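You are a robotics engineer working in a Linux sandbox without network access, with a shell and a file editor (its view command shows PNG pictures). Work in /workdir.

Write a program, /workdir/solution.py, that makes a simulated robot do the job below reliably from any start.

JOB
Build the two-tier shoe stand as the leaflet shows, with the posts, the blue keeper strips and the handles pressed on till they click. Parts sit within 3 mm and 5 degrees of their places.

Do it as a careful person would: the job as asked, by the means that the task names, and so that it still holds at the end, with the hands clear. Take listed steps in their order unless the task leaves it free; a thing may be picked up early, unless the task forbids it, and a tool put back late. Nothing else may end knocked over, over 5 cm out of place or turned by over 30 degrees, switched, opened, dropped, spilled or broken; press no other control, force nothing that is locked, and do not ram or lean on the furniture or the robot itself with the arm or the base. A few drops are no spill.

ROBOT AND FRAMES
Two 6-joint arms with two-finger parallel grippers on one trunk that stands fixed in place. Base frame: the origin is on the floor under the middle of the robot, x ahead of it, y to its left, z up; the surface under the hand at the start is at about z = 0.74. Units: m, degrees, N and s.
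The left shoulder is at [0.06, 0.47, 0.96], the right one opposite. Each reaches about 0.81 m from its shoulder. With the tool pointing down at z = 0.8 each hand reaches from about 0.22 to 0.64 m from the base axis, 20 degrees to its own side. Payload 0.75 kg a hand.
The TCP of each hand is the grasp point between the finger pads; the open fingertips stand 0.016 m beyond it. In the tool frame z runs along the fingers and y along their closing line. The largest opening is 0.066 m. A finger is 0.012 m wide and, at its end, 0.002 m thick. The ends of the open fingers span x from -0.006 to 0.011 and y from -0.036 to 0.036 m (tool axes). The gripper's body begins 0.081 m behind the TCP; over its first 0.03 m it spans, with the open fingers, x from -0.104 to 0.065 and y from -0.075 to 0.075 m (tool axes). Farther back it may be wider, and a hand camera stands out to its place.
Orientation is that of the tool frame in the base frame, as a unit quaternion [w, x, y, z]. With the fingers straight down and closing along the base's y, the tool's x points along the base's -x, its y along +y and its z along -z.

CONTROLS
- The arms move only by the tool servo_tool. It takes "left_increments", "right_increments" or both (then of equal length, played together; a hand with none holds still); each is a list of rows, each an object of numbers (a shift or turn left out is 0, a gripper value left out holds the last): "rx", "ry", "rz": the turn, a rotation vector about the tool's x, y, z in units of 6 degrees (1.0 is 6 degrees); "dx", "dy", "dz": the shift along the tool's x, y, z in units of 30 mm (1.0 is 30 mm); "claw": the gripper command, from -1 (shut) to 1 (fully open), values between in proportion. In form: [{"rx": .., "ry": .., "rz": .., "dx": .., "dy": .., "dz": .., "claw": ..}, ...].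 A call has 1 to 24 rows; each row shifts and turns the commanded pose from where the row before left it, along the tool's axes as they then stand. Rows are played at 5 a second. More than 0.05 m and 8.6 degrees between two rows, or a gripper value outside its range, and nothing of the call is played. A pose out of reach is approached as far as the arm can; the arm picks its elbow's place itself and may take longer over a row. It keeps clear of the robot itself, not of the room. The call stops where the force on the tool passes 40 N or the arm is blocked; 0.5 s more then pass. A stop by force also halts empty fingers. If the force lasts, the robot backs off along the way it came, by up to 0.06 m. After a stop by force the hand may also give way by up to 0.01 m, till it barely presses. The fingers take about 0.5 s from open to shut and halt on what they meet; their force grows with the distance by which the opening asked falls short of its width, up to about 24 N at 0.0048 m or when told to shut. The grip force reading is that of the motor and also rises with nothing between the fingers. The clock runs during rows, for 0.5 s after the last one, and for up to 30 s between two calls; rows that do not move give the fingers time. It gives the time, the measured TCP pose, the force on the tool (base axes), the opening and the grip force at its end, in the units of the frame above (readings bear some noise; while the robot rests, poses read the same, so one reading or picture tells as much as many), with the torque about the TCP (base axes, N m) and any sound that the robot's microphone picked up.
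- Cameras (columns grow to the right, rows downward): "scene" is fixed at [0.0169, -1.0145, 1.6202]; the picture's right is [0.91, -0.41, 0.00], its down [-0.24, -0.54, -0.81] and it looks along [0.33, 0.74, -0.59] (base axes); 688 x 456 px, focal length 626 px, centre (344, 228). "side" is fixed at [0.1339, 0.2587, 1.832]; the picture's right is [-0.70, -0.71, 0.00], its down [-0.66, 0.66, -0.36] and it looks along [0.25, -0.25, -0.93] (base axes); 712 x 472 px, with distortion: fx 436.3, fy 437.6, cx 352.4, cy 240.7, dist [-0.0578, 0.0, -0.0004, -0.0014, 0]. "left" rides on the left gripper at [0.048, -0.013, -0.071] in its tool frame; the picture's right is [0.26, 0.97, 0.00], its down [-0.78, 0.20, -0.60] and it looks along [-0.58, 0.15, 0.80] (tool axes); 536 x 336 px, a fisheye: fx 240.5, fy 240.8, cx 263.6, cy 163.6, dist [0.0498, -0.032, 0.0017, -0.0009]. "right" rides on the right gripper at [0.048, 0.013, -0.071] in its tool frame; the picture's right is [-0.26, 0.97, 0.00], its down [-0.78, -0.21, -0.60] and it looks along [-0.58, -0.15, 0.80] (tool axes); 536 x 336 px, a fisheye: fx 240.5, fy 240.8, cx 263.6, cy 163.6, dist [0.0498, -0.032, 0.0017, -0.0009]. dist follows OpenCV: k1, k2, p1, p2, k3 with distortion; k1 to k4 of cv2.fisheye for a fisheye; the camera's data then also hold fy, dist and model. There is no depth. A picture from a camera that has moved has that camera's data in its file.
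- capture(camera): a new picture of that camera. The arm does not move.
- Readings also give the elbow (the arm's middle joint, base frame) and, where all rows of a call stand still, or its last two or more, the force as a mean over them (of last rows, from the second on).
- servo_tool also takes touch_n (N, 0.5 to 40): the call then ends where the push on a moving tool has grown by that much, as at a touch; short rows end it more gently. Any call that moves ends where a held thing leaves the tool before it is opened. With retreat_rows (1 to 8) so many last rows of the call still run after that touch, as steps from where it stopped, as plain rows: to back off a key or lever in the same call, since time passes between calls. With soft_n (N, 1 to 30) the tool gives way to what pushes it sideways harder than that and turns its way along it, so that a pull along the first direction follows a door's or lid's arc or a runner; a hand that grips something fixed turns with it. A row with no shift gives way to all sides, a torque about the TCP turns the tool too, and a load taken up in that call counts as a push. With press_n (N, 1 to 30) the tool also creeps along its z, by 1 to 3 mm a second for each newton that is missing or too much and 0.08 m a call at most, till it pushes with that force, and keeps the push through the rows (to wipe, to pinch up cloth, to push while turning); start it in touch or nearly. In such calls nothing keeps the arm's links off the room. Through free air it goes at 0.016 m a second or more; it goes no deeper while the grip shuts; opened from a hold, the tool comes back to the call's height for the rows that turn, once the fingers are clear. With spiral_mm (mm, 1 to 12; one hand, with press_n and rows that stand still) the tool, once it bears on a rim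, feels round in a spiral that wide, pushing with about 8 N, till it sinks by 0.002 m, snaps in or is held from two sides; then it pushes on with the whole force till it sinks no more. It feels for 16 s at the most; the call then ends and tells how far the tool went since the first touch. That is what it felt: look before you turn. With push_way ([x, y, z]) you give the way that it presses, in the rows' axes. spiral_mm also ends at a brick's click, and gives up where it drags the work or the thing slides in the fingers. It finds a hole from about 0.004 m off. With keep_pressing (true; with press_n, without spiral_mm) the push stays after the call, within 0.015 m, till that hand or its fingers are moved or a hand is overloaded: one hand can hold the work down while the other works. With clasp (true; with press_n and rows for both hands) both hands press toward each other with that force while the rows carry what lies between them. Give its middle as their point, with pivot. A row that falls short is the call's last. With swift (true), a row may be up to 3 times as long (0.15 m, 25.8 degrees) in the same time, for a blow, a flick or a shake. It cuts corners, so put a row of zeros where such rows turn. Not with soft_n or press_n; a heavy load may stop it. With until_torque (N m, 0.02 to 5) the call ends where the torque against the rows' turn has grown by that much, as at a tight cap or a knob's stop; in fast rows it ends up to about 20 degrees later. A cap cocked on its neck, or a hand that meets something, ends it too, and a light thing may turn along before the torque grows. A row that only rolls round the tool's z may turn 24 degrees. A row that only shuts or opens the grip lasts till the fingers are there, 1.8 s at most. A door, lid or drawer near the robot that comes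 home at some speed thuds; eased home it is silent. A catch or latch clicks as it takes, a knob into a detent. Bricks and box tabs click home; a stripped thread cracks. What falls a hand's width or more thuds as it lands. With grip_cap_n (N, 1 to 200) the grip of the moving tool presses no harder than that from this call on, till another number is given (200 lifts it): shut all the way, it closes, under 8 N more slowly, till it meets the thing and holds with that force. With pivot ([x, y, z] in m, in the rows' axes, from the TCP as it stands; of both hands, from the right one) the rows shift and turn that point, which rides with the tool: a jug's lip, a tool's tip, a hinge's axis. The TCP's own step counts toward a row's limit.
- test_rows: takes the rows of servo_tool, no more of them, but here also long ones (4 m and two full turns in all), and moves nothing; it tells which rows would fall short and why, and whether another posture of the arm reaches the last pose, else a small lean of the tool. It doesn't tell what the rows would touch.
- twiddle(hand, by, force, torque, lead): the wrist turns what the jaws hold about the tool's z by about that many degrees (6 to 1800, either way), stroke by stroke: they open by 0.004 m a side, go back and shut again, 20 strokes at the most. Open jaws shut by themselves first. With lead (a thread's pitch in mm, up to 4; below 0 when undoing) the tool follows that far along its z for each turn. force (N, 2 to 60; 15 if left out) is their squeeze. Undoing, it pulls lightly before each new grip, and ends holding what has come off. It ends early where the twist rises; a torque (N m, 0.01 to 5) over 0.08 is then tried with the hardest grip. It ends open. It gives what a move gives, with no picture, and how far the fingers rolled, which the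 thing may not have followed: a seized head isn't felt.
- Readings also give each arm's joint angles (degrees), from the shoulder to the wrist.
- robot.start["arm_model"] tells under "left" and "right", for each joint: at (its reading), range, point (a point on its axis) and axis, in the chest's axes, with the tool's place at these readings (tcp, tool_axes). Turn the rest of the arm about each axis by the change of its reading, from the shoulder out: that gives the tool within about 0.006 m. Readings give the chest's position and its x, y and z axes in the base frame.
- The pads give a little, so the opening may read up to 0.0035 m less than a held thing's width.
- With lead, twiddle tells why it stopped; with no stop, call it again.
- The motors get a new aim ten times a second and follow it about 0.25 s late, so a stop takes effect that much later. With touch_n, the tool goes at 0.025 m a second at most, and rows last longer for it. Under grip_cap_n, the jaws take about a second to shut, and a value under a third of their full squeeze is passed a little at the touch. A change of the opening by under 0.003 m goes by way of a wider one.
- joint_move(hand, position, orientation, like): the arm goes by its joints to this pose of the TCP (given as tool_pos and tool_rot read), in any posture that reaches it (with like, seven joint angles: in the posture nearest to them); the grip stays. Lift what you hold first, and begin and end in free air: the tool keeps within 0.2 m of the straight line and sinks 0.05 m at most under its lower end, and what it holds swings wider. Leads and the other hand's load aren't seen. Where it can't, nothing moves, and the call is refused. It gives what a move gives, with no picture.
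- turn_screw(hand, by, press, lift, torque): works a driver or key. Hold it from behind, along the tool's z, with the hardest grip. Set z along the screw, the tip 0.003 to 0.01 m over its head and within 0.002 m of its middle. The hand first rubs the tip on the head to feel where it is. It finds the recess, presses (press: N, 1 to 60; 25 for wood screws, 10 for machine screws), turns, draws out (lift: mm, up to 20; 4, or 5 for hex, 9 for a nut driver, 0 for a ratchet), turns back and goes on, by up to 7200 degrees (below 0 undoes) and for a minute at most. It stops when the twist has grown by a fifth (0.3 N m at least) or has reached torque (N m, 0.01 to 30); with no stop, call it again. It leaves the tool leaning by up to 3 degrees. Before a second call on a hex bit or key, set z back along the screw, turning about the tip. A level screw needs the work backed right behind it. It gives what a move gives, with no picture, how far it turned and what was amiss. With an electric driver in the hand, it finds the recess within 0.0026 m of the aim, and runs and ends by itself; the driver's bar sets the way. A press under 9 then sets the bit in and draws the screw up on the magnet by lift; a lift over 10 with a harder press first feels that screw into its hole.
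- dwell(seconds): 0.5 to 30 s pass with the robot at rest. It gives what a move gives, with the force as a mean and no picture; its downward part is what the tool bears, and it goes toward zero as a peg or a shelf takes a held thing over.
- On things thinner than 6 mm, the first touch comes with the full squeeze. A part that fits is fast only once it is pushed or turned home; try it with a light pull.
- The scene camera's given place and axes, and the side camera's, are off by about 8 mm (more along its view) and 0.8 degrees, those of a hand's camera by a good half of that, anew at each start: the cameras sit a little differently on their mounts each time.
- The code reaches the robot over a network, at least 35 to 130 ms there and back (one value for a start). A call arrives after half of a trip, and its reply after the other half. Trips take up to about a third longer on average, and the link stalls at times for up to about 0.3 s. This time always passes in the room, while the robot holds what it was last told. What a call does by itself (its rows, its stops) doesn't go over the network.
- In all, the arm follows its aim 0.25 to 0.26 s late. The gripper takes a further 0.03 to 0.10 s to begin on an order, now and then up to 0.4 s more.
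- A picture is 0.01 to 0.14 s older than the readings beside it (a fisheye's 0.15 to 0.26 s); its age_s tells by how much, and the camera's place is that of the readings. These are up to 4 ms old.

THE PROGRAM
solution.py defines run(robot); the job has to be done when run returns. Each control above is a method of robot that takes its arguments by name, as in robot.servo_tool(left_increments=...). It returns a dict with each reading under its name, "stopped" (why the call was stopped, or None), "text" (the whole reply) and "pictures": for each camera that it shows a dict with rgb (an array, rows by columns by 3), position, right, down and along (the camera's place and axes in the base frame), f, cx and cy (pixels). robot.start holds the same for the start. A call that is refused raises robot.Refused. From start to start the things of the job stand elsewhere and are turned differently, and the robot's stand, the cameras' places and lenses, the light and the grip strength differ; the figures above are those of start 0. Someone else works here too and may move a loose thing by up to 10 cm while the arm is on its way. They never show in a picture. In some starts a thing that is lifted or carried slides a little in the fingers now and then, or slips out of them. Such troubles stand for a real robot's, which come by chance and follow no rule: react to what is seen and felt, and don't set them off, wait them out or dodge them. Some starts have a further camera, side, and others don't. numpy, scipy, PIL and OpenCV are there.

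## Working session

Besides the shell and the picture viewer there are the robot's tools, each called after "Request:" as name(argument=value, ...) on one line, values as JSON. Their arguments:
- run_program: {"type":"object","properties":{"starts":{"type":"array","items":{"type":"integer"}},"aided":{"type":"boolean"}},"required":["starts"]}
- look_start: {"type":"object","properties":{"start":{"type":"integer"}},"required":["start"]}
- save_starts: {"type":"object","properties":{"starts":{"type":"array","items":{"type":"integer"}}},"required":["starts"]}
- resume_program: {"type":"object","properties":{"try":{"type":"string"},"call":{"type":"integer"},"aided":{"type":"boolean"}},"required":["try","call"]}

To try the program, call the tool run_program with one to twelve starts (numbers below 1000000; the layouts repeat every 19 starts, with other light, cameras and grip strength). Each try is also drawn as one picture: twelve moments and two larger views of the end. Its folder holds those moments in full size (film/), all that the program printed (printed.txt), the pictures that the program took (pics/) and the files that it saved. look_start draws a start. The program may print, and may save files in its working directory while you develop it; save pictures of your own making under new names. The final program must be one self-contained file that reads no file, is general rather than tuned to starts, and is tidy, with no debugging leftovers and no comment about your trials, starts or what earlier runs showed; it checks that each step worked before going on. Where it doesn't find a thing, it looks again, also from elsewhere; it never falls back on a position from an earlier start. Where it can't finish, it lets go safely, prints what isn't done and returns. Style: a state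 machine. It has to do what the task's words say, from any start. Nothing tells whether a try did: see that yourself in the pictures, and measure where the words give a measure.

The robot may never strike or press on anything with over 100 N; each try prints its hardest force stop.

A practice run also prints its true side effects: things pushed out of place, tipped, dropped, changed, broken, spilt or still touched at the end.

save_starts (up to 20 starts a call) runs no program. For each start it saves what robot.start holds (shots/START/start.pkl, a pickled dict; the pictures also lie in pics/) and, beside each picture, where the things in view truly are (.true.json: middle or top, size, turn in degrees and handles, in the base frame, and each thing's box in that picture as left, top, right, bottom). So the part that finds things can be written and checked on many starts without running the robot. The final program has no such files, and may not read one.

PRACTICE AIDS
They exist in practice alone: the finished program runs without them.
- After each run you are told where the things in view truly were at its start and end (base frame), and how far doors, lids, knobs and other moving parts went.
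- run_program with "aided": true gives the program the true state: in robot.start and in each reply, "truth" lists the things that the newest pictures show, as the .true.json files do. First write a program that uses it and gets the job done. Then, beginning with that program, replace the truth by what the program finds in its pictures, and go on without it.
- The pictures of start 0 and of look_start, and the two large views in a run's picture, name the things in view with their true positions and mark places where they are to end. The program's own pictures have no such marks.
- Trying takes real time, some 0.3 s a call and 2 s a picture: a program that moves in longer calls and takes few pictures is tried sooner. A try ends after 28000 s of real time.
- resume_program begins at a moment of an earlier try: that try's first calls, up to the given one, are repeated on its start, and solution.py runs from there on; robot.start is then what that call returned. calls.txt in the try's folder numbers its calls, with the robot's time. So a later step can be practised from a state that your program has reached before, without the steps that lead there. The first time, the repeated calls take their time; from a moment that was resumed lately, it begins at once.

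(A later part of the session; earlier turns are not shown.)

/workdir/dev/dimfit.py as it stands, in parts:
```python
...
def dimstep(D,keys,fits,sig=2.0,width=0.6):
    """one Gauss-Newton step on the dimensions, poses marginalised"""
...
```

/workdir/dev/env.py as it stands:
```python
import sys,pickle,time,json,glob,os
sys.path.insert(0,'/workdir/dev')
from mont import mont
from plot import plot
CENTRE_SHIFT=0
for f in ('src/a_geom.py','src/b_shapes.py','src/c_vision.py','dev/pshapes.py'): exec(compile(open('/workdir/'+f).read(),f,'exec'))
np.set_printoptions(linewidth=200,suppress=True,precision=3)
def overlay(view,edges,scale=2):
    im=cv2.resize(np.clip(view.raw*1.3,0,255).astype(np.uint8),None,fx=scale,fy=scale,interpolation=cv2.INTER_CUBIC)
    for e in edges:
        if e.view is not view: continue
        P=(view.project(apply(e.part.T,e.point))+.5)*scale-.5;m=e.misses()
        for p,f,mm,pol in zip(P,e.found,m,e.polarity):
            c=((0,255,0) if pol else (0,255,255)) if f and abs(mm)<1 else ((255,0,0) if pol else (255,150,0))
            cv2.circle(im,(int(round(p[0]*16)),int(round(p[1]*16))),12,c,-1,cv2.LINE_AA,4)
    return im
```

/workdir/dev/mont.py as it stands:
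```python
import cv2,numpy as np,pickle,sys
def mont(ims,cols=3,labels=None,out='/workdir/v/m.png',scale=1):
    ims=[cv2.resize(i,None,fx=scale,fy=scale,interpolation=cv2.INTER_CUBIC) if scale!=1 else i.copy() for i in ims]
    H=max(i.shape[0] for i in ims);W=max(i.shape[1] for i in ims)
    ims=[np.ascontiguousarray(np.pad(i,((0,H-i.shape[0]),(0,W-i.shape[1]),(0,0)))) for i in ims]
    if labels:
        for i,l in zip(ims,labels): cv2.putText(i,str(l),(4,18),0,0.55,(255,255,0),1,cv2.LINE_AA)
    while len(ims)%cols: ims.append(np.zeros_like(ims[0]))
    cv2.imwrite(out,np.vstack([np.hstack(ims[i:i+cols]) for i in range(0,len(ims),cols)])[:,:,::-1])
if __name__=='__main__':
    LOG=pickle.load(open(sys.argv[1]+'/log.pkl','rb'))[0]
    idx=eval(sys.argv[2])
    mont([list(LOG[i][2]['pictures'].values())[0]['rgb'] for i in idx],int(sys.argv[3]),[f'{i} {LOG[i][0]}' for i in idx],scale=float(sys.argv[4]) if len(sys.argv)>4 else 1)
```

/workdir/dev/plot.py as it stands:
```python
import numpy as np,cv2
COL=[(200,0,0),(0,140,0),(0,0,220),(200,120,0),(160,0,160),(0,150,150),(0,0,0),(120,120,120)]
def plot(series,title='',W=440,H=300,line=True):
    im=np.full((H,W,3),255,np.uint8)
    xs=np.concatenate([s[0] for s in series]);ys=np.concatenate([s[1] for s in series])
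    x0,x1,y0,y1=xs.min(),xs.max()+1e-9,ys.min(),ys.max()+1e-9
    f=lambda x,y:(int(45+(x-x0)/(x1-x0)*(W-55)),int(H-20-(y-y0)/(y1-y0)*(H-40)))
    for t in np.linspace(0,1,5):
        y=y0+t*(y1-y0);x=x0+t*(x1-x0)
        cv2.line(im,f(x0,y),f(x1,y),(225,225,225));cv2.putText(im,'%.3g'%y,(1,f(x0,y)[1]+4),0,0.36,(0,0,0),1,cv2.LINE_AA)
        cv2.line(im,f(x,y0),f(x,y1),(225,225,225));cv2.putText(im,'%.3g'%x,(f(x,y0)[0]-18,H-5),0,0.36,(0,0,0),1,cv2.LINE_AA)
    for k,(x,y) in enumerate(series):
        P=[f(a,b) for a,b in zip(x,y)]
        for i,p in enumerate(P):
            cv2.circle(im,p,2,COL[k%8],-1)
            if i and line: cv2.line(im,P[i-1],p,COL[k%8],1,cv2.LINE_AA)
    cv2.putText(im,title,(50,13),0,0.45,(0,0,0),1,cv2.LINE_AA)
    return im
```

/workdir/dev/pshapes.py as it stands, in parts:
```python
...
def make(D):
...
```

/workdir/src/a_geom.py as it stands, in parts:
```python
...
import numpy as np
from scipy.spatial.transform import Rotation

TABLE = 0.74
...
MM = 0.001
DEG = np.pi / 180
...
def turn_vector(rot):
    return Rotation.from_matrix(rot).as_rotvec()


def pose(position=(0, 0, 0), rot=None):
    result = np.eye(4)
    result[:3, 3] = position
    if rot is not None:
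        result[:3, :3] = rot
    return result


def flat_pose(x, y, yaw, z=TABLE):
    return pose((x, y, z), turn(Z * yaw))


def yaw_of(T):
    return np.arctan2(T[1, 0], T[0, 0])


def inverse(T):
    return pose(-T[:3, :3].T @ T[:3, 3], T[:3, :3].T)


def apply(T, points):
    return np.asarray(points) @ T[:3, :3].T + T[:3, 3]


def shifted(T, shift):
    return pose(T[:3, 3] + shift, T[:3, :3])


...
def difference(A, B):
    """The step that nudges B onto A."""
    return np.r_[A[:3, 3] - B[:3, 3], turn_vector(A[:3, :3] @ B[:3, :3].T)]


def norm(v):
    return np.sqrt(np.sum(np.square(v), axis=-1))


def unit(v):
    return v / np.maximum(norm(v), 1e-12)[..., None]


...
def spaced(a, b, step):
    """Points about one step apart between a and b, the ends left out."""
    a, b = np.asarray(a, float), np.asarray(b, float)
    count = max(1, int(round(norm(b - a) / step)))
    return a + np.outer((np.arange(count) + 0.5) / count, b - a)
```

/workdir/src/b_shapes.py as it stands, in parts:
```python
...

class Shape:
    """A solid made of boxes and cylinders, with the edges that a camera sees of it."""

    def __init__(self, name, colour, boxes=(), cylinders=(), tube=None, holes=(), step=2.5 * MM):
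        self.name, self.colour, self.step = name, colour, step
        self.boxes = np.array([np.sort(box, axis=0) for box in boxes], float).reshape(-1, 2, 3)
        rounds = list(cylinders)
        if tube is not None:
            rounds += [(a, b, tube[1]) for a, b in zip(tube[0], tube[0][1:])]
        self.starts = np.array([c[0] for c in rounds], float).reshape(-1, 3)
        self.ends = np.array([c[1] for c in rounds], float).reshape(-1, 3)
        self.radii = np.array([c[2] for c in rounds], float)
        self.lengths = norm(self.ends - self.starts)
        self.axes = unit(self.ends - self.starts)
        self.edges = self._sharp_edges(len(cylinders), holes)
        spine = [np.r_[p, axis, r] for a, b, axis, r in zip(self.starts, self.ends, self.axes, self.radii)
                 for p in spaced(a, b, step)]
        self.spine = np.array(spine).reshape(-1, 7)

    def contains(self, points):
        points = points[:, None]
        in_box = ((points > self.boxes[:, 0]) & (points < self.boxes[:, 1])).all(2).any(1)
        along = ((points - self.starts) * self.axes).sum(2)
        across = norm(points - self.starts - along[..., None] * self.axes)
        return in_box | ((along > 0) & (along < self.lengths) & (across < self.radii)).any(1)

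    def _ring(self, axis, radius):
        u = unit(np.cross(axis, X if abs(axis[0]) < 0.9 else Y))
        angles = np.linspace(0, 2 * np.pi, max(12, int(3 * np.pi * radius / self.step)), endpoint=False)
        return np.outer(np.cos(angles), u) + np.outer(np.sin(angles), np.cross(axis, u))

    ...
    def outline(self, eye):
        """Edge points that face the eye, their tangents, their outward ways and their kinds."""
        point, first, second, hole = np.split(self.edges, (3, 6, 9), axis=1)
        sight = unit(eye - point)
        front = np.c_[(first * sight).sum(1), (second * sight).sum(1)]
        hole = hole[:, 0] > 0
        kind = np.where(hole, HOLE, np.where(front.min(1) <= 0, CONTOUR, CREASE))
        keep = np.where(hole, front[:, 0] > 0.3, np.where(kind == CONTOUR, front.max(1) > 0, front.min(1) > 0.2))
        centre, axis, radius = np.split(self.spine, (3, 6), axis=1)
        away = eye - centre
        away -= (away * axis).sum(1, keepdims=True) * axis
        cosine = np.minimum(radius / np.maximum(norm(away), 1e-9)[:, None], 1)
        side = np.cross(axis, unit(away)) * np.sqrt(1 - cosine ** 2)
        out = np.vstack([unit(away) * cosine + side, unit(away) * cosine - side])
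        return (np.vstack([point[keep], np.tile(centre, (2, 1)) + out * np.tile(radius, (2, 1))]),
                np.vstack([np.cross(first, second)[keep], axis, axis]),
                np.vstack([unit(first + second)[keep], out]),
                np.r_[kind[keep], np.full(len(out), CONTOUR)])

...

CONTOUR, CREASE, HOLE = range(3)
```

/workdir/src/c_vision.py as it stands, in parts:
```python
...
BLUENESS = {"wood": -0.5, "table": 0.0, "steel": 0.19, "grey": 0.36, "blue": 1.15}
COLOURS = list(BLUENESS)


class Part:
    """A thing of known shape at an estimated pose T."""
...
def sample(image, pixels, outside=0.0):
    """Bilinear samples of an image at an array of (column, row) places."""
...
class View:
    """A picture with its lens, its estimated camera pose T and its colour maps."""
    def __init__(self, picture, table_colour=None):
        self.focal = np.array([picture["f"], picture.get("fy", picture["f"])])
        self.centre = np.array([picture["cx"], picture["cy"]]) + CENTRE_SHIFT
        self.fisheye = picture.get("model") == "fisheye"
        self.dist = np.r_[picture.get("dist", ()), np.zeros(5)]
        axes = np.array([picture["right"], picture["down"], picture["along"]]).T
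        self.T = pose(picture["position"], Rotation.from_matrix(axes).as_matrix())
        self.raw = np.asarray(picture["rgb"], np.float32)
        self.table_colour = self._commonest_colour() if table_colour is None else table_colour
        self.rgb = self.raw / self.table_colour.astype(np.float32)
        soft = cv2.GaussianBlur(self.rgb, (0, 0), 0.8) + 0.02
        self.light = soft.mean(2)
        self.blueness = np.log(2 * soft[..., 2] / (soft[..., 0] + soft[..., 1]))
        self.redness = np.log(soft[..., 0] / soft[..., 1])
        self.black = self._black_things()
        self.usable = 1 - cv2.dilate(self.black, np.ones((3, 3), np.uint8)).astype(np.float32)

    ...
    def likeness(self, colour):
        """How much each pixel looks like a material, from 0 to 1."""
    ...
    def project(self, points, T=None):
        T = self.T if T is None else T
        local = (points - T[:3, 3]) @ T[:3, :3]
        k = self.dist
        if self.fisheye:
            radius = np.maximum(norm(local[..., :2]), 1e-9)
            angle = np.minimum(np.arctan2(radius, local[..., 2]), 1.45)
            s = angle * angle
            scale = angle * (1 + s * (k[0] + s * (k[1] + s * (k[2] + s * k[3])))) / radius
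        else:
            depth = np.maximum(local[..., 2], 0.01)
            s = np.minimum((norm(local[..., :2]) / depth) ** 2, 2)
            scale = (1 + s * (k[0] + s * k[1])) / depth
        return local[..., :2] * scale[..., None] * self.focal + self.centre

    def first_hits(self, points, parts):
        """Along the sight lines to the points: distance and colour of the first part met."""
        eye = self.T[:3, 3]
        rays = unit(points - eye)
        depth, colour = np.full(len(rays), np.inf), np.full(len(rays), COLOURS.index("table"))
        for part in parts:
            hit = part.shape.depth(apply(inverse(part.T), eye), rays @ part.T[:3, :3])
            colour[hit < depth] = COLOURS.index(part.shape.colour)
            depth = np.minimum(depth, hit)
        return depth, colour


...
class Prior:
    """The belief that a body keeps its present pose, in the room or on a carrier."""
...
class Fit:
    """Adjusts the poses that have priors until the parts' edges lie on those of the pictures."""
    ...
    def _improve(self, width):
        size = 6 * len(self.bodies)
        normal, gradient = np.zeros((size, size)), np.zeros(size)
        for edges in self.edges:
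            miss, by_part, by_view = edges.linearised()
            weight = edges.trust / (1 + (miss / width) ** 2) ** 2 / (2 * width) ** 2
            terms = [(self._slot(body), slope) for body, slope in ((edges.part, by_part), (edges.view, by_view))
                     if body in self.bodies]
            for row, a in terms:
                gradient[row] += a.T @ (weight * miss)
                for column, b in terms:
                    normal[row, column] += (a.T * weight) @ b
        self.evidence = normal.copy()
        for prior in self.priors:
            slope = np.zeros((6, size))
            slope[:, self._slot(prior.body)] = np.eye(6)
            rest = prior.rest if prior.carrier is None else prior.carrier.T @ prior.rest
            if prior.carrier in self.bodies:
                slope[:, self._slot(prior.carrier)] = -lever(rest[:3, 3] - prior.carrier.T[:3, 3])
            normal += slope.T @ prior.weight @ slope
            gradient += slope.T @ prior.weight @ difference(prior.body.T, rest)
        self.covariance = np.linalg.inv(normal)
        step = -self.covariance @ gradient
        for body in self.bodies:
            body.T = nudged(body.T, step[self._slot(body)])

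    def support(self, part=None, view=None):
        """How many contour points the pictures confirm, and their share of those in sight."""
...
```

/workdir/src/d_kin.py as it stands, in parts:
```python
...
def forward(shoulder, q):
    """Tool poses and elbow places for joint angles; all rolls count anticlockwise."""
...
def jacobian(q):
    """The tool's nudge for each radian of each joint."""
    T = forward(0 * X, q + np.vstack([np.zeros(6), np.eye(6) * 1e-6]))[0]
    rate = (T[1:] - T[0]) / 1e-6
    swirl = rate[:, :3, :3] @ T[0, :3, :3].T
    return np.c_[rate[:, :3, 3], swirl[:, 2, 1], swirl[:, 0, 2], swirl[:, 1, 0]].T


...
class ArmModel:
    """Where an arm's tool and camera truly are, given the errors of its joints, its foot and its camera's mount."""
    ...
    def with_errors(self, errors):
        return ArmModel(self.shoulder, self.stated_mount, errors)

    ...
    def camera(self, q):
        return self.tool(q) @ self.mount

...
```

View /workdir/v/m.png

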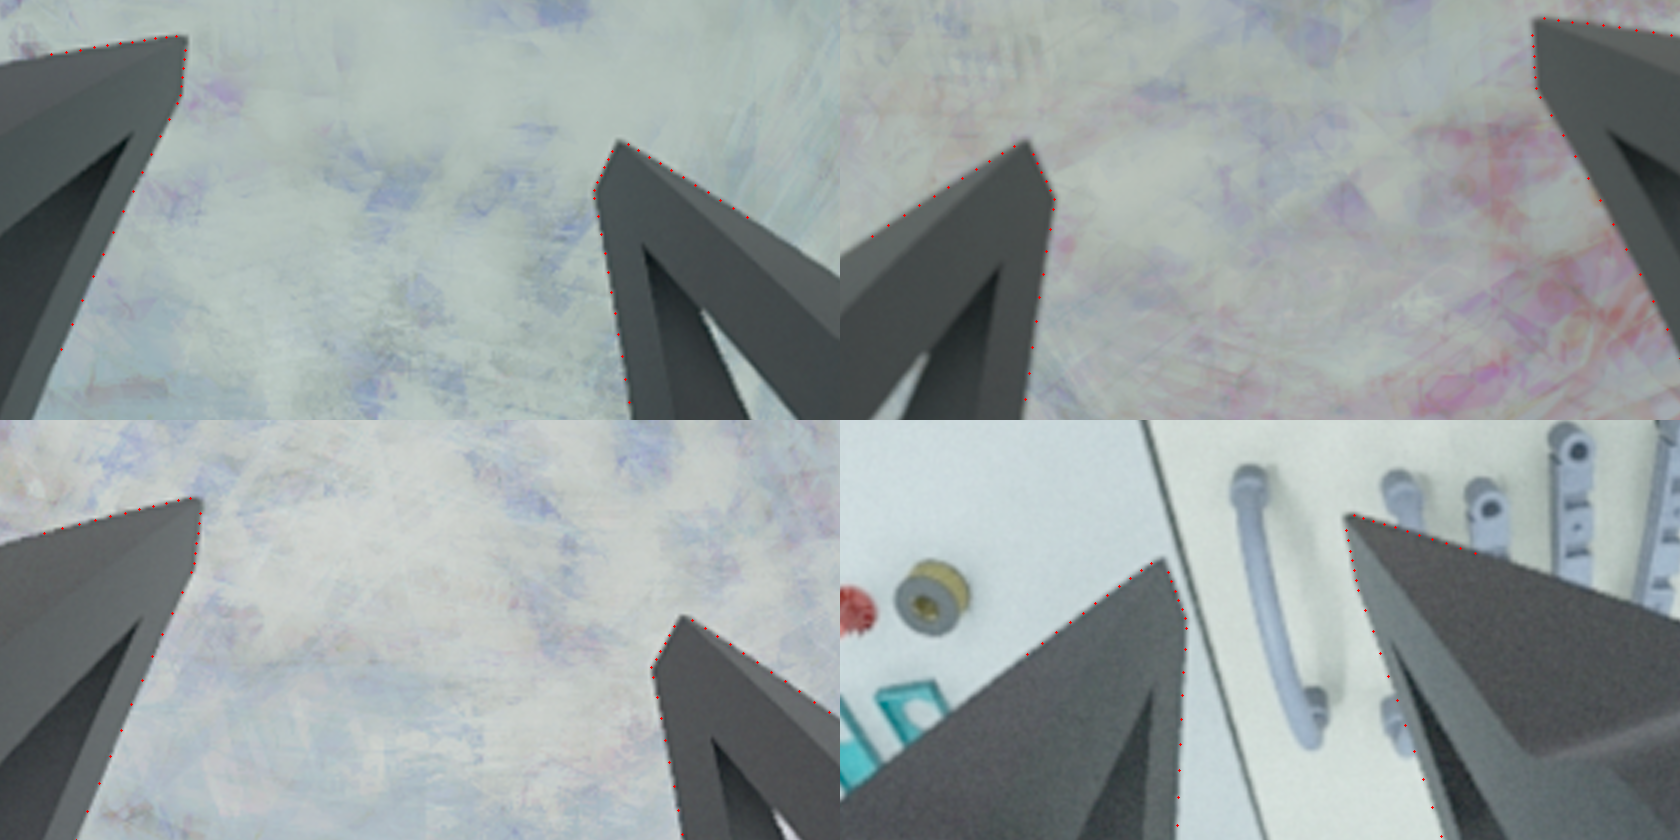

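```bash
cd /workdir; python3 - <<'E'
import re
s=open('src/a_geom.py').read()
s=s.replace('from scipy.spatial.transform','from scipy.ndimage import map_coordinates\nfrom scipy.spatial import cKDTree\nfrom scipy.spatial.transform')
s=s.replace('''    return pose(-T[:3, :3].T @ T[:3, 3], T[:3, :3].T)''','''    return np.linalg.inv(T)''')
s=s.replace('''def shifted(T, shift):
    return pose(T[:3, 3] + shift, T[:3, :3])''','''def apply_each(poses, points):
    """The same points carried by each pose of an array."""
    return points @ np.swapaxes(poses[..., :3, :3], -1, -2) + poses[..., None, :3, 3]


def shifted(T, shift):
    return pose(shift) @ T''')
s=s.replace('''    return np.r_[A[:3, 3] - B[:3, 3], turn_vector(A[:3, :3] @ B[:3, :3].T)]''','''    rotation = turn_vector(A[..., :3, :3] @ np.swapaxes(B[..., :3, :3], -1, -2))
    return np.concatenate([A[..., :3, 3] - B[..., :3, 3], rotation], axis=-1)''')
open('src/a_geom.py','w').write(s)

s=open('src/b_shapes.py').read()
s=s.replace('''class Shape:''','''CONTOUR, CREASE, HOLE = range(3)
FILLET = 0.8 * MM


class Shape:''').replace('''

CONTOUR, CREASE, HOLE = range(3)
''','\n\n',1) if False else s.replace('\nCONTOUR, CREASE, HOLE = range(3)\n','\n').replace('class Shape:','CONTOUR, CREASE, HOLE = range(3)\nFILLET = 0.8 * MM\n\n\nclass Shape:')
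s=s.replace('''        self.spine = np.array(spine).reshape(-1, 7)
''','''        self.spine = np.array(spine).reshape(-1, 7)
        skin = np.vstack([self.edges[:, :3]] + [p[:3] + self._ring(p[3:6], p[6]) * p[6] for p in self.spine])
        self.skin = thinned(skin, 3 * MM)
        self.hull = thinned(skin, 12 * MM)
''')
s=s.replace('''        centre, axis, radius = np.split(self.spine''','''        tangent, bisector = np.cross(first, second), unit(first + second)
        grazed = unit(np.cross(tangent, sight))
        grazed *= np.sign((grazed * bisector).sum(1, keepdims=True))
        normal = np.where((kind == CONTOUR)[:, None], grazed, bisector)
        point = point + (normal - first - second) * FILLET * ~hole[:, None]
        centre, axis, radius = np.split(self.spine''')
s=s.replace('np.cross(first, second)[keep], axis','tangent[keep], axis').replace('unit(first + second)[keep], out','normal[keep], out')
open('src/b_shapes.py','w').write(s)
open('src/a_geom.py','a').write('''def thinned(points, step):
    """One of the points from each cube of that size."""
    return points[np.unique(np.round(points / step), axis=0, return_index=True)[1]]


''')

s=open('src/c_vision.py').read()
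s=s.replace(' + CENTRE_SHIFT','')
s=s.replace('''        self.fisheye = picture.get("model") == "fisheye"
        self.dist = np.r_[picture.get("dist", ()), np.zeros(5)]
''','''        self.dist = np.array(picture["dist"])
''').replace('picture.get("fy", picture["f"])','picture["fy"]')
a=s.index('        k = self.dist');b=s.index('        return local[..., :2] * scale')
s=s[:a]+'''        radius = np.maximum(norm(local[..., :2]), 1e-9)
        angle = np.minimum(np.arctan2(radius, local[..., 2]), 1.45)
        k, s = self.dist, angle * angle
        scale = angle * (1 + s * (k[0] + s * (k[1] + s * (k[2] + s * k[3])))) / radius
'''+s[b:]
s=s.replace('''            for row, a in terms:
                gradient[row] += a.T @ (weight * miss)
                for column, b in terms:
                    normal[row, column] += (a.T * weight) @ b
''','''            halo = weight * (edges.polarity != 0)
            for row, a in terms:
                weighted = a.T * weight - np.outer(a.T @ halo, halo) / (halo.sum() + HALO ** -2)
                gradient[row] += weighted @ miss
                for column, b in terms:
                    normal[row, column] += weighted @ b
''').replace('COLOURS = list(BLUENESS)\n','COLOURS = list(BLUENESS)\nHALO = 0.2  # pixels by which blur may widen or narrow a whole contour\n')
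open('src/c_vision.py','w').write(s)
E
cat > src/e_calib.py <<'E'

# --------------------------------------------------------------- calibration

FINGER_EDGES = MM * np.array([[(13.7, 43.9, -8), (8.9, 34.45, 14.5)], [(6.5, 33.13, 15.6), (-1, 33.13, 15.6)],
                              [(-1.3, 33.05, 14), (-14.6, 36.5, -25)]])


class Sightings:
    """What one hand camera has shown of its own open fingers and of the base frame."""

    def __init__(self, model, views):
        self.model, self.lens = model, views[0]
        light = np.median([view.rgb.mean(2) for view in views], axis=0)
        dark = (cv2.resize(light, None, fx=4, fy=4, interpolation=cv2.INTER_CUBIC) < 0.5).astype(np.uint8)
        outside, inside = (cv2.distanceTransform(mask, cv2.DIST_L2, 5) for mask in (1 - dark, dark))
        self.finger_distance = cv2.GaussianBlur((outside - inside).astype(float), (0, 0), 2.8) / 4
        edge = np.vstack([spaced(a, b, 2 * MM) for a, b in FINGER_EDGES])
        self.finger_points = np.vstack([edge, edge * (1, -1, 1)])
        self.joints, self.cameras, self.weights = np.zeros((0, 6)), np.zeros((0, 4, 4)), np.zeros((0, 6, 6))

    def add(self, view, evidence):
        spread = np.linalg.inv(evidence + np.eye(6)) + np.diag(np.repeat([0.3 * MM, 0.06 * DEG], 3) ** 2)
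        self.joints = np.vstack([self.joints, [view.joints]])
        self.cameras = np.vstack([self.cameras, [view.T]])
        self.weights = np.vstack([self.weights, [np.linalg.cholesky(np.linalg.inv(spread)).T]])

    def finger_misses(self, mount):
        pixels = self.lens.project(self.finger_points, mount) * 4 + 1.5
        return map_coordinates(self.finger_distance, pixels.T[::-1], order=1, mode="nearest")

    def rough_errors(self):
        """Errors that shift the camera to where the fingers look about right."""
        shifts = np.array(list(itertools.product(np.arange(-15, 16, 2.5) * MM, repeat=3)))
        costs = [np.minimum(abs(self.finger_misses(shifted(self.model.stated_mount, s))), 8).sum() for s in shifts]
        return np.r_[np.zeros(12), shifts[np.argmin(costs)], 0 * X]

    def misses(self, errors, correction):
        """Groups of weighted misses: one for each finger point and one for each view."""
        model = self.model.with_errors(errors)
        steps = difference(correction @ self.cameras, model.camera(self.joints))
        return [self.finger_misses(model.mount)[:, None] / 0.7, np.einsum("nij,nj->ni", self.weights, steps)]


def calibrated(all_sightings, frame):
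    """The arm models and the frame pose that agree best with the sightings."""
    def unpacked(x):
        return x[3:].reshape(-1, 18) * ArmModel.SPREAD, frame @ flat_pose(*x[:3] * 0.01, z=0)

    def groups(x):
        errors, moved = unpacked(x)
        return [g for seen, e in zip(all_sightings, errors) for g in seen.misses(e, moved @ inverse(frame))]

    def flat(x):
        return np.concatenate([(g * w).ravel() for g, w in zip(groups(x), weights)] + [x[3:]])

    x = np.concatenate([0 * X] + [seen.rough_errors() / ArmModel.SPREAD for seen in all_sightings])
    for width in (300, 30, 10, 4, 4, 4):
        weights = [(1 + (norm(g)[:, None] / width) ** 2) ** -0.5 for g in groups(x)]
        misses = flat(x)
        slopes = np.array([flat(x + step) - misses for step in np.eye(len(x)) * 1e-4]).T / 1e-4
        x = x - np.linalg.lstsq(slopes, misses, rcond=None)[0]
    errors, moved = unpacked(x)
    return [seen.model.with_errors(e) for seen, e in zip(all_sightings, errors)], moved

E
cat > src/f_find.py <<'E'

# ------------------------------------------------------------- finding parts

CELL = 4 * MM
TABLE_GRID = np.stack(np.meshgrid(np.arange(0.16, 0.92, CELL), np.arange(-0.7, 0.8, CELL), TABLE), axis=-1)[:, :, 0]


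class Survey:
    """Maps of the table, level by level, that tell where all views see a part's colour."""

    def __init__(self, views, known=()):
        self.views, self.maps = views, {}
        self.unexplained = [view.usable * (1 - view.cover(known)) for view in views]

    def level(self, colour, height):
        key = colour, round(height / MM)
        if key not in self.maps:
            votes, voters = 0.1, 0.2
            for view, mask in zip(self.views, self.unexplained):
                pixels = view.project(TABLE_GRID + Z * height)
                votes = votes + sample(view.likeness(colour) * mask, pixels)
                voters = voters + sample(mask, pixels)
            self.maps[key] = np.float32(votes / voters) ** 2
        return self.maps[key]

    def matches(self, shape, rest, heights, count):
        """The best scores and poses for a shape that rests in that way."""
        half = int(norm(apply(rest, shape.hull)[:, :2]).max() / CELL) + 5
        side = np.arange(-2 * half, 2 * half + 1) * CELL / 2
        plane = np.stack(np.meshgrid(side, side, 0.0), axis=-1).reshape(-1, 3)
        cuts = np.float32([shape.contains(apply(inverse(rest), plane + Z * h)).reshape(len(side), -1) for h in heights])
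        rims = np.float32([cv2.dilate(cut, np.ones((11, 11))) - cv2.dilate(cut, np.ones((3, 3))) for cut in cuts])
        kernels = [4 * cv2.GaussianBlur(kernel, (3, 3), 0) for kernel in cuts / cuts.sum() - rims / rims.sum()]
        yaws = np.arange(0, 2 * np.pi, 1.6 / (half - 4))
        best, best_yaw = np.full(TABLE_GRID.shape[:2], -1.0), np.zeros(TABLE_GRID.shape[:2])
        for yaw in yaws:
            warp = cv2.getRotationMatrix2D((2 * half, 2 * half), -yaw / DEG, 1)
            score = sum(cv2.filter2D(self.level(shape.colour, h), -1, cv2.warpAffine(k, warp, k.shape)[::2, ::2],
                                     borderType=cv2.BORDER_CONSTANT) for h, k in zip(heights, kernels))
            best_yaw[score > best] = yaw
            best = np.maximum(best, score)
        peaks = np.argwhere((best == cv2.dilate(best, np.ones((9, 9)))) & (best > 0.15))
        peaks = sorted(map(tuple, peaks), key=lambda cell: -best[cell])[:count]
        return [(best[cell], flat_pose(*TABLE_GRID[cell][:2], best_yaw[cell]) @ rest) for cell in peaks]

E
python3 - <<'E'
s=open('/workdir/src/c_vision.py').read()
s=s.replace('''    def first_hits(''','''    def cover(self, parts):
        """Mask of the pixels that the parts fill."""
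        mask = np.zeros(self.light.shape, np.uint8)
        for part in parts:
            points = apply(part.T, part.shape.skin)
            radii = self.focal[0] * 3 * MM / np.maximum(norm(points - self.T[:3, 3]), 0.02)
            for pixel, radius in zip(self.project(points).round().astype(int).tolist(), radii):
                cv2.circle(mask, pixel, int(radius + 0.5), 1, -1)
        return cv2.morphologyEx(mask, cv2.MORPH_CLOSE, np.ones((9, 9), np.uint8))

    def first_hits(''')
open('/workdir/src/c_vision.py','w').write(s)
s=open('/workdir/dev/env.py').read()
s=s.replace("for f in ('src/a_geom.py','src/b_shapes.py','src/c_vision.py','dev/pshapes.py'): exec(compile(open('/workdir/'+f).read(),f,'exec'))","for f in sorted(glob.glob('/workdir/src/*.py'))+['/workdir/dev/pshapes.py']: exec(compile(open(f).read(),f,'exec'))")
s+='''def Q(r,side):
    sg=1 if side=='right' else -1;sh=np.array([.06,-.47*sg,.96])
    q=np.array(r[side+'_joint angles'])[[0,1,3,4,5,6]]*[sg,1,1,sg,1,sg]*DEG
    w,x,y,z=r[side+'_tool_rot'];T=pose(r[side+'_tool_pos'],Rotation.from_quat([x,y,z,w]).as_matrix())
    J=jacobian(q);d=difference(T,forward(sh,q)[0]);W=np.array([1/1e-4]*3+[1/(.05*DEG)]*3)
    return q+np.linalg.lstsq(np.vstack([J*W[:,None],np.eye(6)/(.04*DEG)]),np.r_[d*W,np.zeros(6)],rcond=None)[0]
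def truth(st): return json.load(open(f'/workdir/shots/{st%19}/pics/000_scene.true.json'))['things']
'''
open('/workdir/dev/env.py','w').write(s)
E
cat > /tmp/a.py <<'E'
exec(open('dev/env.py').read())
S=make(D);res={}
for run,st in (('005_start10',10),('005_start13',13)):
    LOG,MOV=pickle.load(open(f'runs/{run}/log.pkl','rb'))
    tr=[t for t in truth(st) if 'frame' in t['name']][0]
    F=Part(S['frame'],flat_pose(*tr['centre'][:2],(tr['yaw']+90)*DEG));AS=[];VV=[]
    old=pickle.load(open('dev/models005.pkl','rb'))
    for side in ('left','right'):
        V=[]
        for tag,sd,rep,rd,n in LOG:
            if sd==side and tag=='cal': v=View(rep['pictures'][side]);v.joints=Q(rd,side);v.pic=rep['pictures'][side];V.append(v)
        m=ArmModel(*old[st,side]);s=Sightings(m,V)
        for v in V:
            v.T=m.camera(v.joints);f=Fit([(v,F)],[Prior(v,[.01]*3+[.05]*3)],[],(12,8,4,3,2,2));n,fr=f.support()
            if n>150 and fr>.6: s.add(v,f.evidence)
        AS.append(s);VV.append(V)
    t=time.time();ms,F.T=calibrated(AS,F.T);print(time.time()-t,F.T[:3,3],yaw_of(F.T)/DEG,tr['centre'],tr['yaw'])
    for m,V in zip(ms,VV):
        print(m.offsets/DEG,difference(m.foot,pose(m.shoulder))*1e3,difference(m.mount,m.stated_mount)*1e3)
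        for v in V: v.T=m.camera(v.joints)
    V=VV[0]+VV[1];sv=Survey(V,[F]);found={}
    for nm,rest,hs,n in (('strip',pose(),[4],5),('bar',pose(),[8],3),('handle',pose(),[12,50,75,90],3),('post',pose(Z*.006),[50,100,160],5),('rod',pose(Z*.017),[17],9)):
        t=time.time();M=sv.matches(S[nm],rest,np.array(hs)*MM,n);found[nm]=M
        print(nm,'%.1fs'%(time.time()-t),[(round(float(s),2),)+tuple(np.round(T[:2,3]*1e3).astype(int).tolist())+(round(yaw_of(T)/DEG),) for s,T in M])
    print([(t['name'][:9],t['centre'][:2],t['yaw']) for t in truth(st)])
    res[st]=([(v.pic,v.T) for v in V],F.T,found)
pickle.dump(res,open('/tmp/res.pkl','wb'))
E
timeout 550 python3 /tmp/a.py
```

```text
0.472320556640625 [0.627 0.107 0.74 ] -7.089915409048339 [0.63, 0.104, 0.759] -97.0
[-1.058  0.745  0.031  3.685  0.681 -1.256] [ -0.156  -0.522   0.628   5.473 -13.711  -1.661] [ 2.603  0.537 -9.88   0.613  1.411 -0.349]
[-0.227 -0.184 -0.544  0.824  1.682  1.111] [ 0.156  0.522  0.949  3.469 10.365 -0.356] [-2.878 -7.254  4.443 -5.066 -4.474  3.441]
strip 0.7s [(0.7, 452, 0, 81), (0.67, 452, 200, 97), (0.59, 388, -24, -100), (0.59, 392, 200, -85), (0.28, 460, 92, -90)]
bar 1.0s [(0.49, 640, -104, 0), (0.48, 632, -184, 0), (0.25, 612, -48, 173)]
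handle 4.2s [(0.34, 604, -252, -170), (0.3, 652, -332, -170)]
post 1.0s [(0.3, 428, -152, 0), (0.25, 404, -260, 0), (0.23, 396, -316, 0), (0.23, 416, -208, 0), (0.2, 824, 192, 0)]
rod 1.4s [(0.53, 528, 364, 0), (0.52, 528, 332, 0), (0.47, 580, 332, 0), (0.47, 580, 364, 0), (0.47, 528, 396, 0), (0.44, 468, 364, 0), (0.42, 468, 332, 0), (0.41, 528, 424, 0), (0.4, 584, 396, 0)]
[('stand bas', [0.63, 0.104], -97.0), ('steel rod', [0.53, 0.546], -1.0), ('steel rod', [0.529, 0.515], -1.0), ('steel rod', [0.529, 0.484], -1.0), ('steel rod', [0.529, 0.453], -1.0), ('steel rod', [0.529, 0.422], -1.0), ('steel rod', [0.528, 0.391], -1.0), ('steel rod', [0.528, 0.36], -1.0), ('steel rod', [0.528, 0.329], -1.0), ('notched s', [0.639, -0.108], -92.0), ('notched s', [0.63, -0.187], -90.0), ('corner po', [0.431, -0.154], 78.0), ('corner po', [0.42, -0.208], 78.0), ('corner po', [0.409, -0.262], 78.0), ('corner po', [0.397, -0.315], 78.0), ('arched ha', [0.608, -0.253], -80.0)]
0.4197666645050049 [ 0.524 -0.068  0.74 ] -5.326630276942466 [0.522, -0.067, 0.759] -95.0
[ 0.2   -0.039 -0.543 -0.617  0.065 -3.285] [ 0.156 -0.183 -0.523 -0.611  4.26   0.315] [ 2.137 -4.612  4.671  8.317 -2.549  0.923]
[ 0.586  0.352 -0.283 -1.978 -0.406 -2.347] [-0.156  0.183  0.191  0.004 -3.209  0.92 ] [ 0.996 -3.5    5.198 -3.39   0.993  0.866]
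strip 0.6s [(0.48, 300, 24, -90), (0.48, 284, -132, 81), (0.47, 352, 36, 87), (0.42, 360, -132, -85), (0.31, 292, -60, -95)]
bar 0.8s [(0.29, 520, -288, 0), (0.24, 552, -344, -177), (0.23, 512, -224, -4)]
handle 3.2s [(0.28, 536, -408, 173), (0.21, 516, -484, 4), (0.19, 320, -368, 81)]
post 0.8s [(0.32, 332, -284, 0), (0.26, 324, -336, 0), (0.25, 308, -444, 0), (0.24, 316, -392, 0), (0.22, 724, 152, 0)]
rod 1.1s [(0.54, 472, 160, 4), (0.53, 460, 220, 4), (0.52, 484, 192, 4), (0.51, 456, 188, 4), (0.5, 912, 636, -89), (0.49, 464, 252, 4), (0.48, 496, 224, 4), (0.48, 456, 344, 4), (0.47, 440, 156, 4)]
[('stand bas', [0.522, -0.067], -95.0), ('steel rod', [0.449, 0.375], 4.0), ('steel rod', [0.451, 0.344], 4.0), ('steel rod', [0.454, 0.314], 4.0), ('steel rod', [0.456, 0.283], 4.0), ('steel rod', [0.458, 0.252], 4.0), ('steel rod', [0.46, 0.221], 4.0), ('steel rod', [0.462, 0.19], 4.0), ('steel rod', [0.464, 0.159], 4.0), ('notched s', [0.515, -0.284], -88.0), ('notched s', [0.546, -0.339], -87.0), ('corner po', [0.33, -0.281], 81.0), ('corner po', [0.322, -0.336], 81.0), ('corner po', [0.314, -0.39], 81.0), ('corner po', [0.305, -0.444], 81.0), ('arched ha', [0.532, -0.406], -96.0)]
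```

```bash
cd /workdir; cat > /tmp/b.py <<'E'
exec(open('dev/env.py').read());exec(open('dev/dimfit.py').read())
res=pickle.load(open('/tmp/res.pkl','rb'));S=make(D);sets=[]
for st,(VV,FT,found) in res.items():
    V=[]
    for p,T in VV: v=View(p);v.T=T;V.append(v)
    P=[Part(S['frame'],FT)]+[Part(S[k],T) for k,n in (('strip',4),('bar',2),('handle',2),('post',4)) for s,T in found[k][:n]]
    pairs=[]
    for p in P:
        c=apply(p.T,p.shape.hull);sc=[(sample(v.usable,v.project(c))/norm(c-v.T[:3,3])**2).mean() for v in V]
        pairs+=[(V[i],p) for i in np.argsort(sc)[::-1][:7]]
    used=list(dict.fromkeys(v for v,p in pairs));pairs=list(dict.fromkeys(pairs+[(v,P[0]) for v in used]))
    pri=[Prior(v,[.0007]*3+[.12*DEG]*3) for v in used]+[Prior(p,[.005,.005,1e-5,*[.02 if p.shape.name=='post' else 1e-4]*2,.05]) for p in P]
    sets.append((pairs,pri,P));Fit(pairs,pri,P,(6,4))
keys='st_l st_w st_h st_hx st_hole post_r sp_r post_b post_h h_r h_sock h_sr h_z0 h_b h_a ring_r ring_h bar_h bar_w bar_lo fring_h rail_w rail_hi rail_lo lift'.split()
for it in range(7):
    S=make(D);fits=[]
    for pairs,pri,P in sets:
        for p in P: p.shape=S[p.shape.name]
        fits.append(Fit(pairs,pri,P,(4 if it<3 else 2,)))
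    D,sd=dimstep(D,keys,fits,width=2 if it<3 else .6)
print({k:(round(float(D[k]),1),round(float(sd[k]),2)) for k in keys})
for f,(pairs,pri,P) in zip(fits,sets): print([(p.shape.name,f.support(p)[0],round(f.support(p)[1],2)) for p in P])
pickle.dump(D,open('/tmp/D.pkl','wb'))
pairs=sets[0][0];vs=list(dict.fromkeys(v for v,p in pairs if p.shape.name in('handle',)))[:3]+list(dict.fromkeys(v for v,p in pairs if p.shape.name in('post',)))[:1]
mont([overlay(v,fits[0].edges,1.6) for v in vs],2)
E
time timeout 550 python3 /tmp/b.py
```

```text
{'st_l': (68.4, 0.31), 'st_w': (13.1, 0.09), 'st_h': (14.1, 0.06), 'st_hx': (35.8, 0.23), 'st_hole': (3.1, 0.09), 'post_r': (8.6, 0.05), 'sp_r': (5.8, 0.05), 'post_b': (139.5, 0.36), 'post_h': (184.3, 0.26), 'h_r': (7.5, 0.04), 'h_sock': (27.5, 0.56), 'h_sr': (11.2, 0.2), 'h_z0': (29.4, 0.95), 'h_b': (61.6, 0.95), 'h_a': (89.0, 0.42), 'ring_r': (11.8, 0.06), 'ring_h': (27.2, 0.27), 'bar_h': (21.7, 0.2), 'bar_w': (12.2, 0.06), 'bar_lo': (2.3, 0.42), 'fring_h': (37.7, 0.14), 'rail_w': (5.9, 0.02), 'rail_hi': (23.8, 0.12), 'rail_lo': (13.4, 0.13), 'lift': (10.1, 0.19)}
[('frame', 12877, 0.82), ('strip', 258, 0.26), ('strip', 161, 0.22), ('strip', 124, 0.13), ('strip', 235, 0.27), ('bar', 885, 0.56), ('bar', 676, 0.47), ('handle', 977, 0.74), ('handle', 1019, 0.7), ('post', 305, 0.33), ('post', 288, 0.42), ('post', 360, 0.38), ('post', 218, 0.26)]
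[('frame', 11204, 0.83), ('strip', 177, 0.18), ('strip', 148, 0.17), ('strip', 277, 0.29), ('strip', 145, 0.17), ('bar', 641, 0.45), ('bar', 694, 0.58), ('handle', 1143, 0.79), ('handle', 977, 0.7), ('post', 467, 0.51), ('post', 254, 0.37), ('post', 528, 0.64), ('post', 251, 0.42)]
real	0m51.116s
user	0m57.582s
sys	0m0.768s
```

View /workdir/v/m.png

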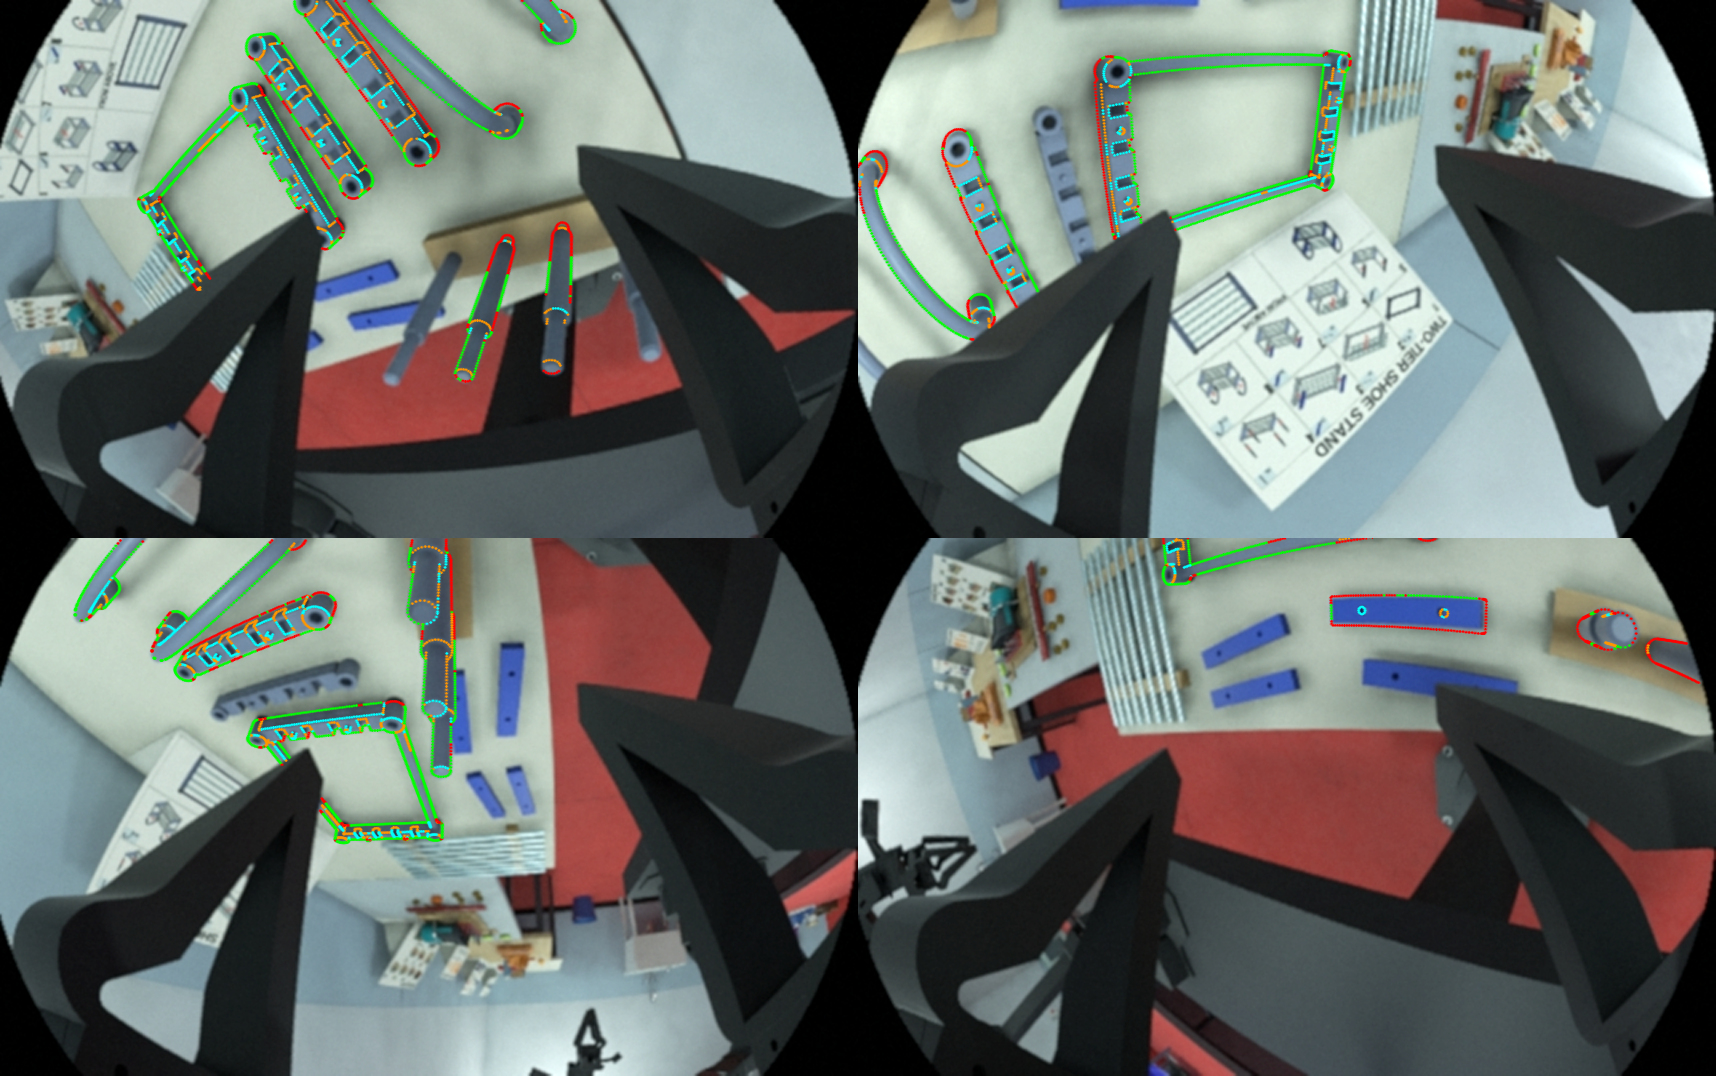

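```bash
cd /workdir; cat > /tmp/c.py <<'E'
exec(open('dev/env.py').read())
LOG=pickle.load(open('runs/003_start0/log.pkl','rb'))[0]
ims=[]
def prof(i,a,b,crop):
    im=list(LOG[i][2]['pictures'].values())[0]['rgb'];a=np.array(a,float);b=np.array(b,float);n=int(norm(b-a));L=np.linspace(a,b,n+1);t=unit(b-a)[::-1]*(1,-1)
    P=np.mean([sample(im.astype(np.float32),L+k*t) for k in range(-2,3)],0);x=np.arange(n+1)
    ims.append(plot([(x,P[:,0]),(x,P[:,1]),(x,P[:,2]),(x,P[:,2]-P[:,:2].mean(1)),(x,P@[.299,.587,.114])],str(i),W=520,H=400))
    x0,y0=crop;ims.append(cv2.resize((255*(im[y0:y0+80,x0:x0+104]/255)**.7).astype(np.uint8),None,fx=5,fy=5,interpolation=cv2.INTER_CUBIC))
prof(14,(268,30),(252,100),(165,10))
prof(13,(235,95),(310,110),(225,20))
prof(26,(225,80),(290,74),(130,70))
prof(30,(205,100),(262,80),(200,110))
mont(ims,4)
E
python3 /tmp/c.py
```

```text
(no output)
```

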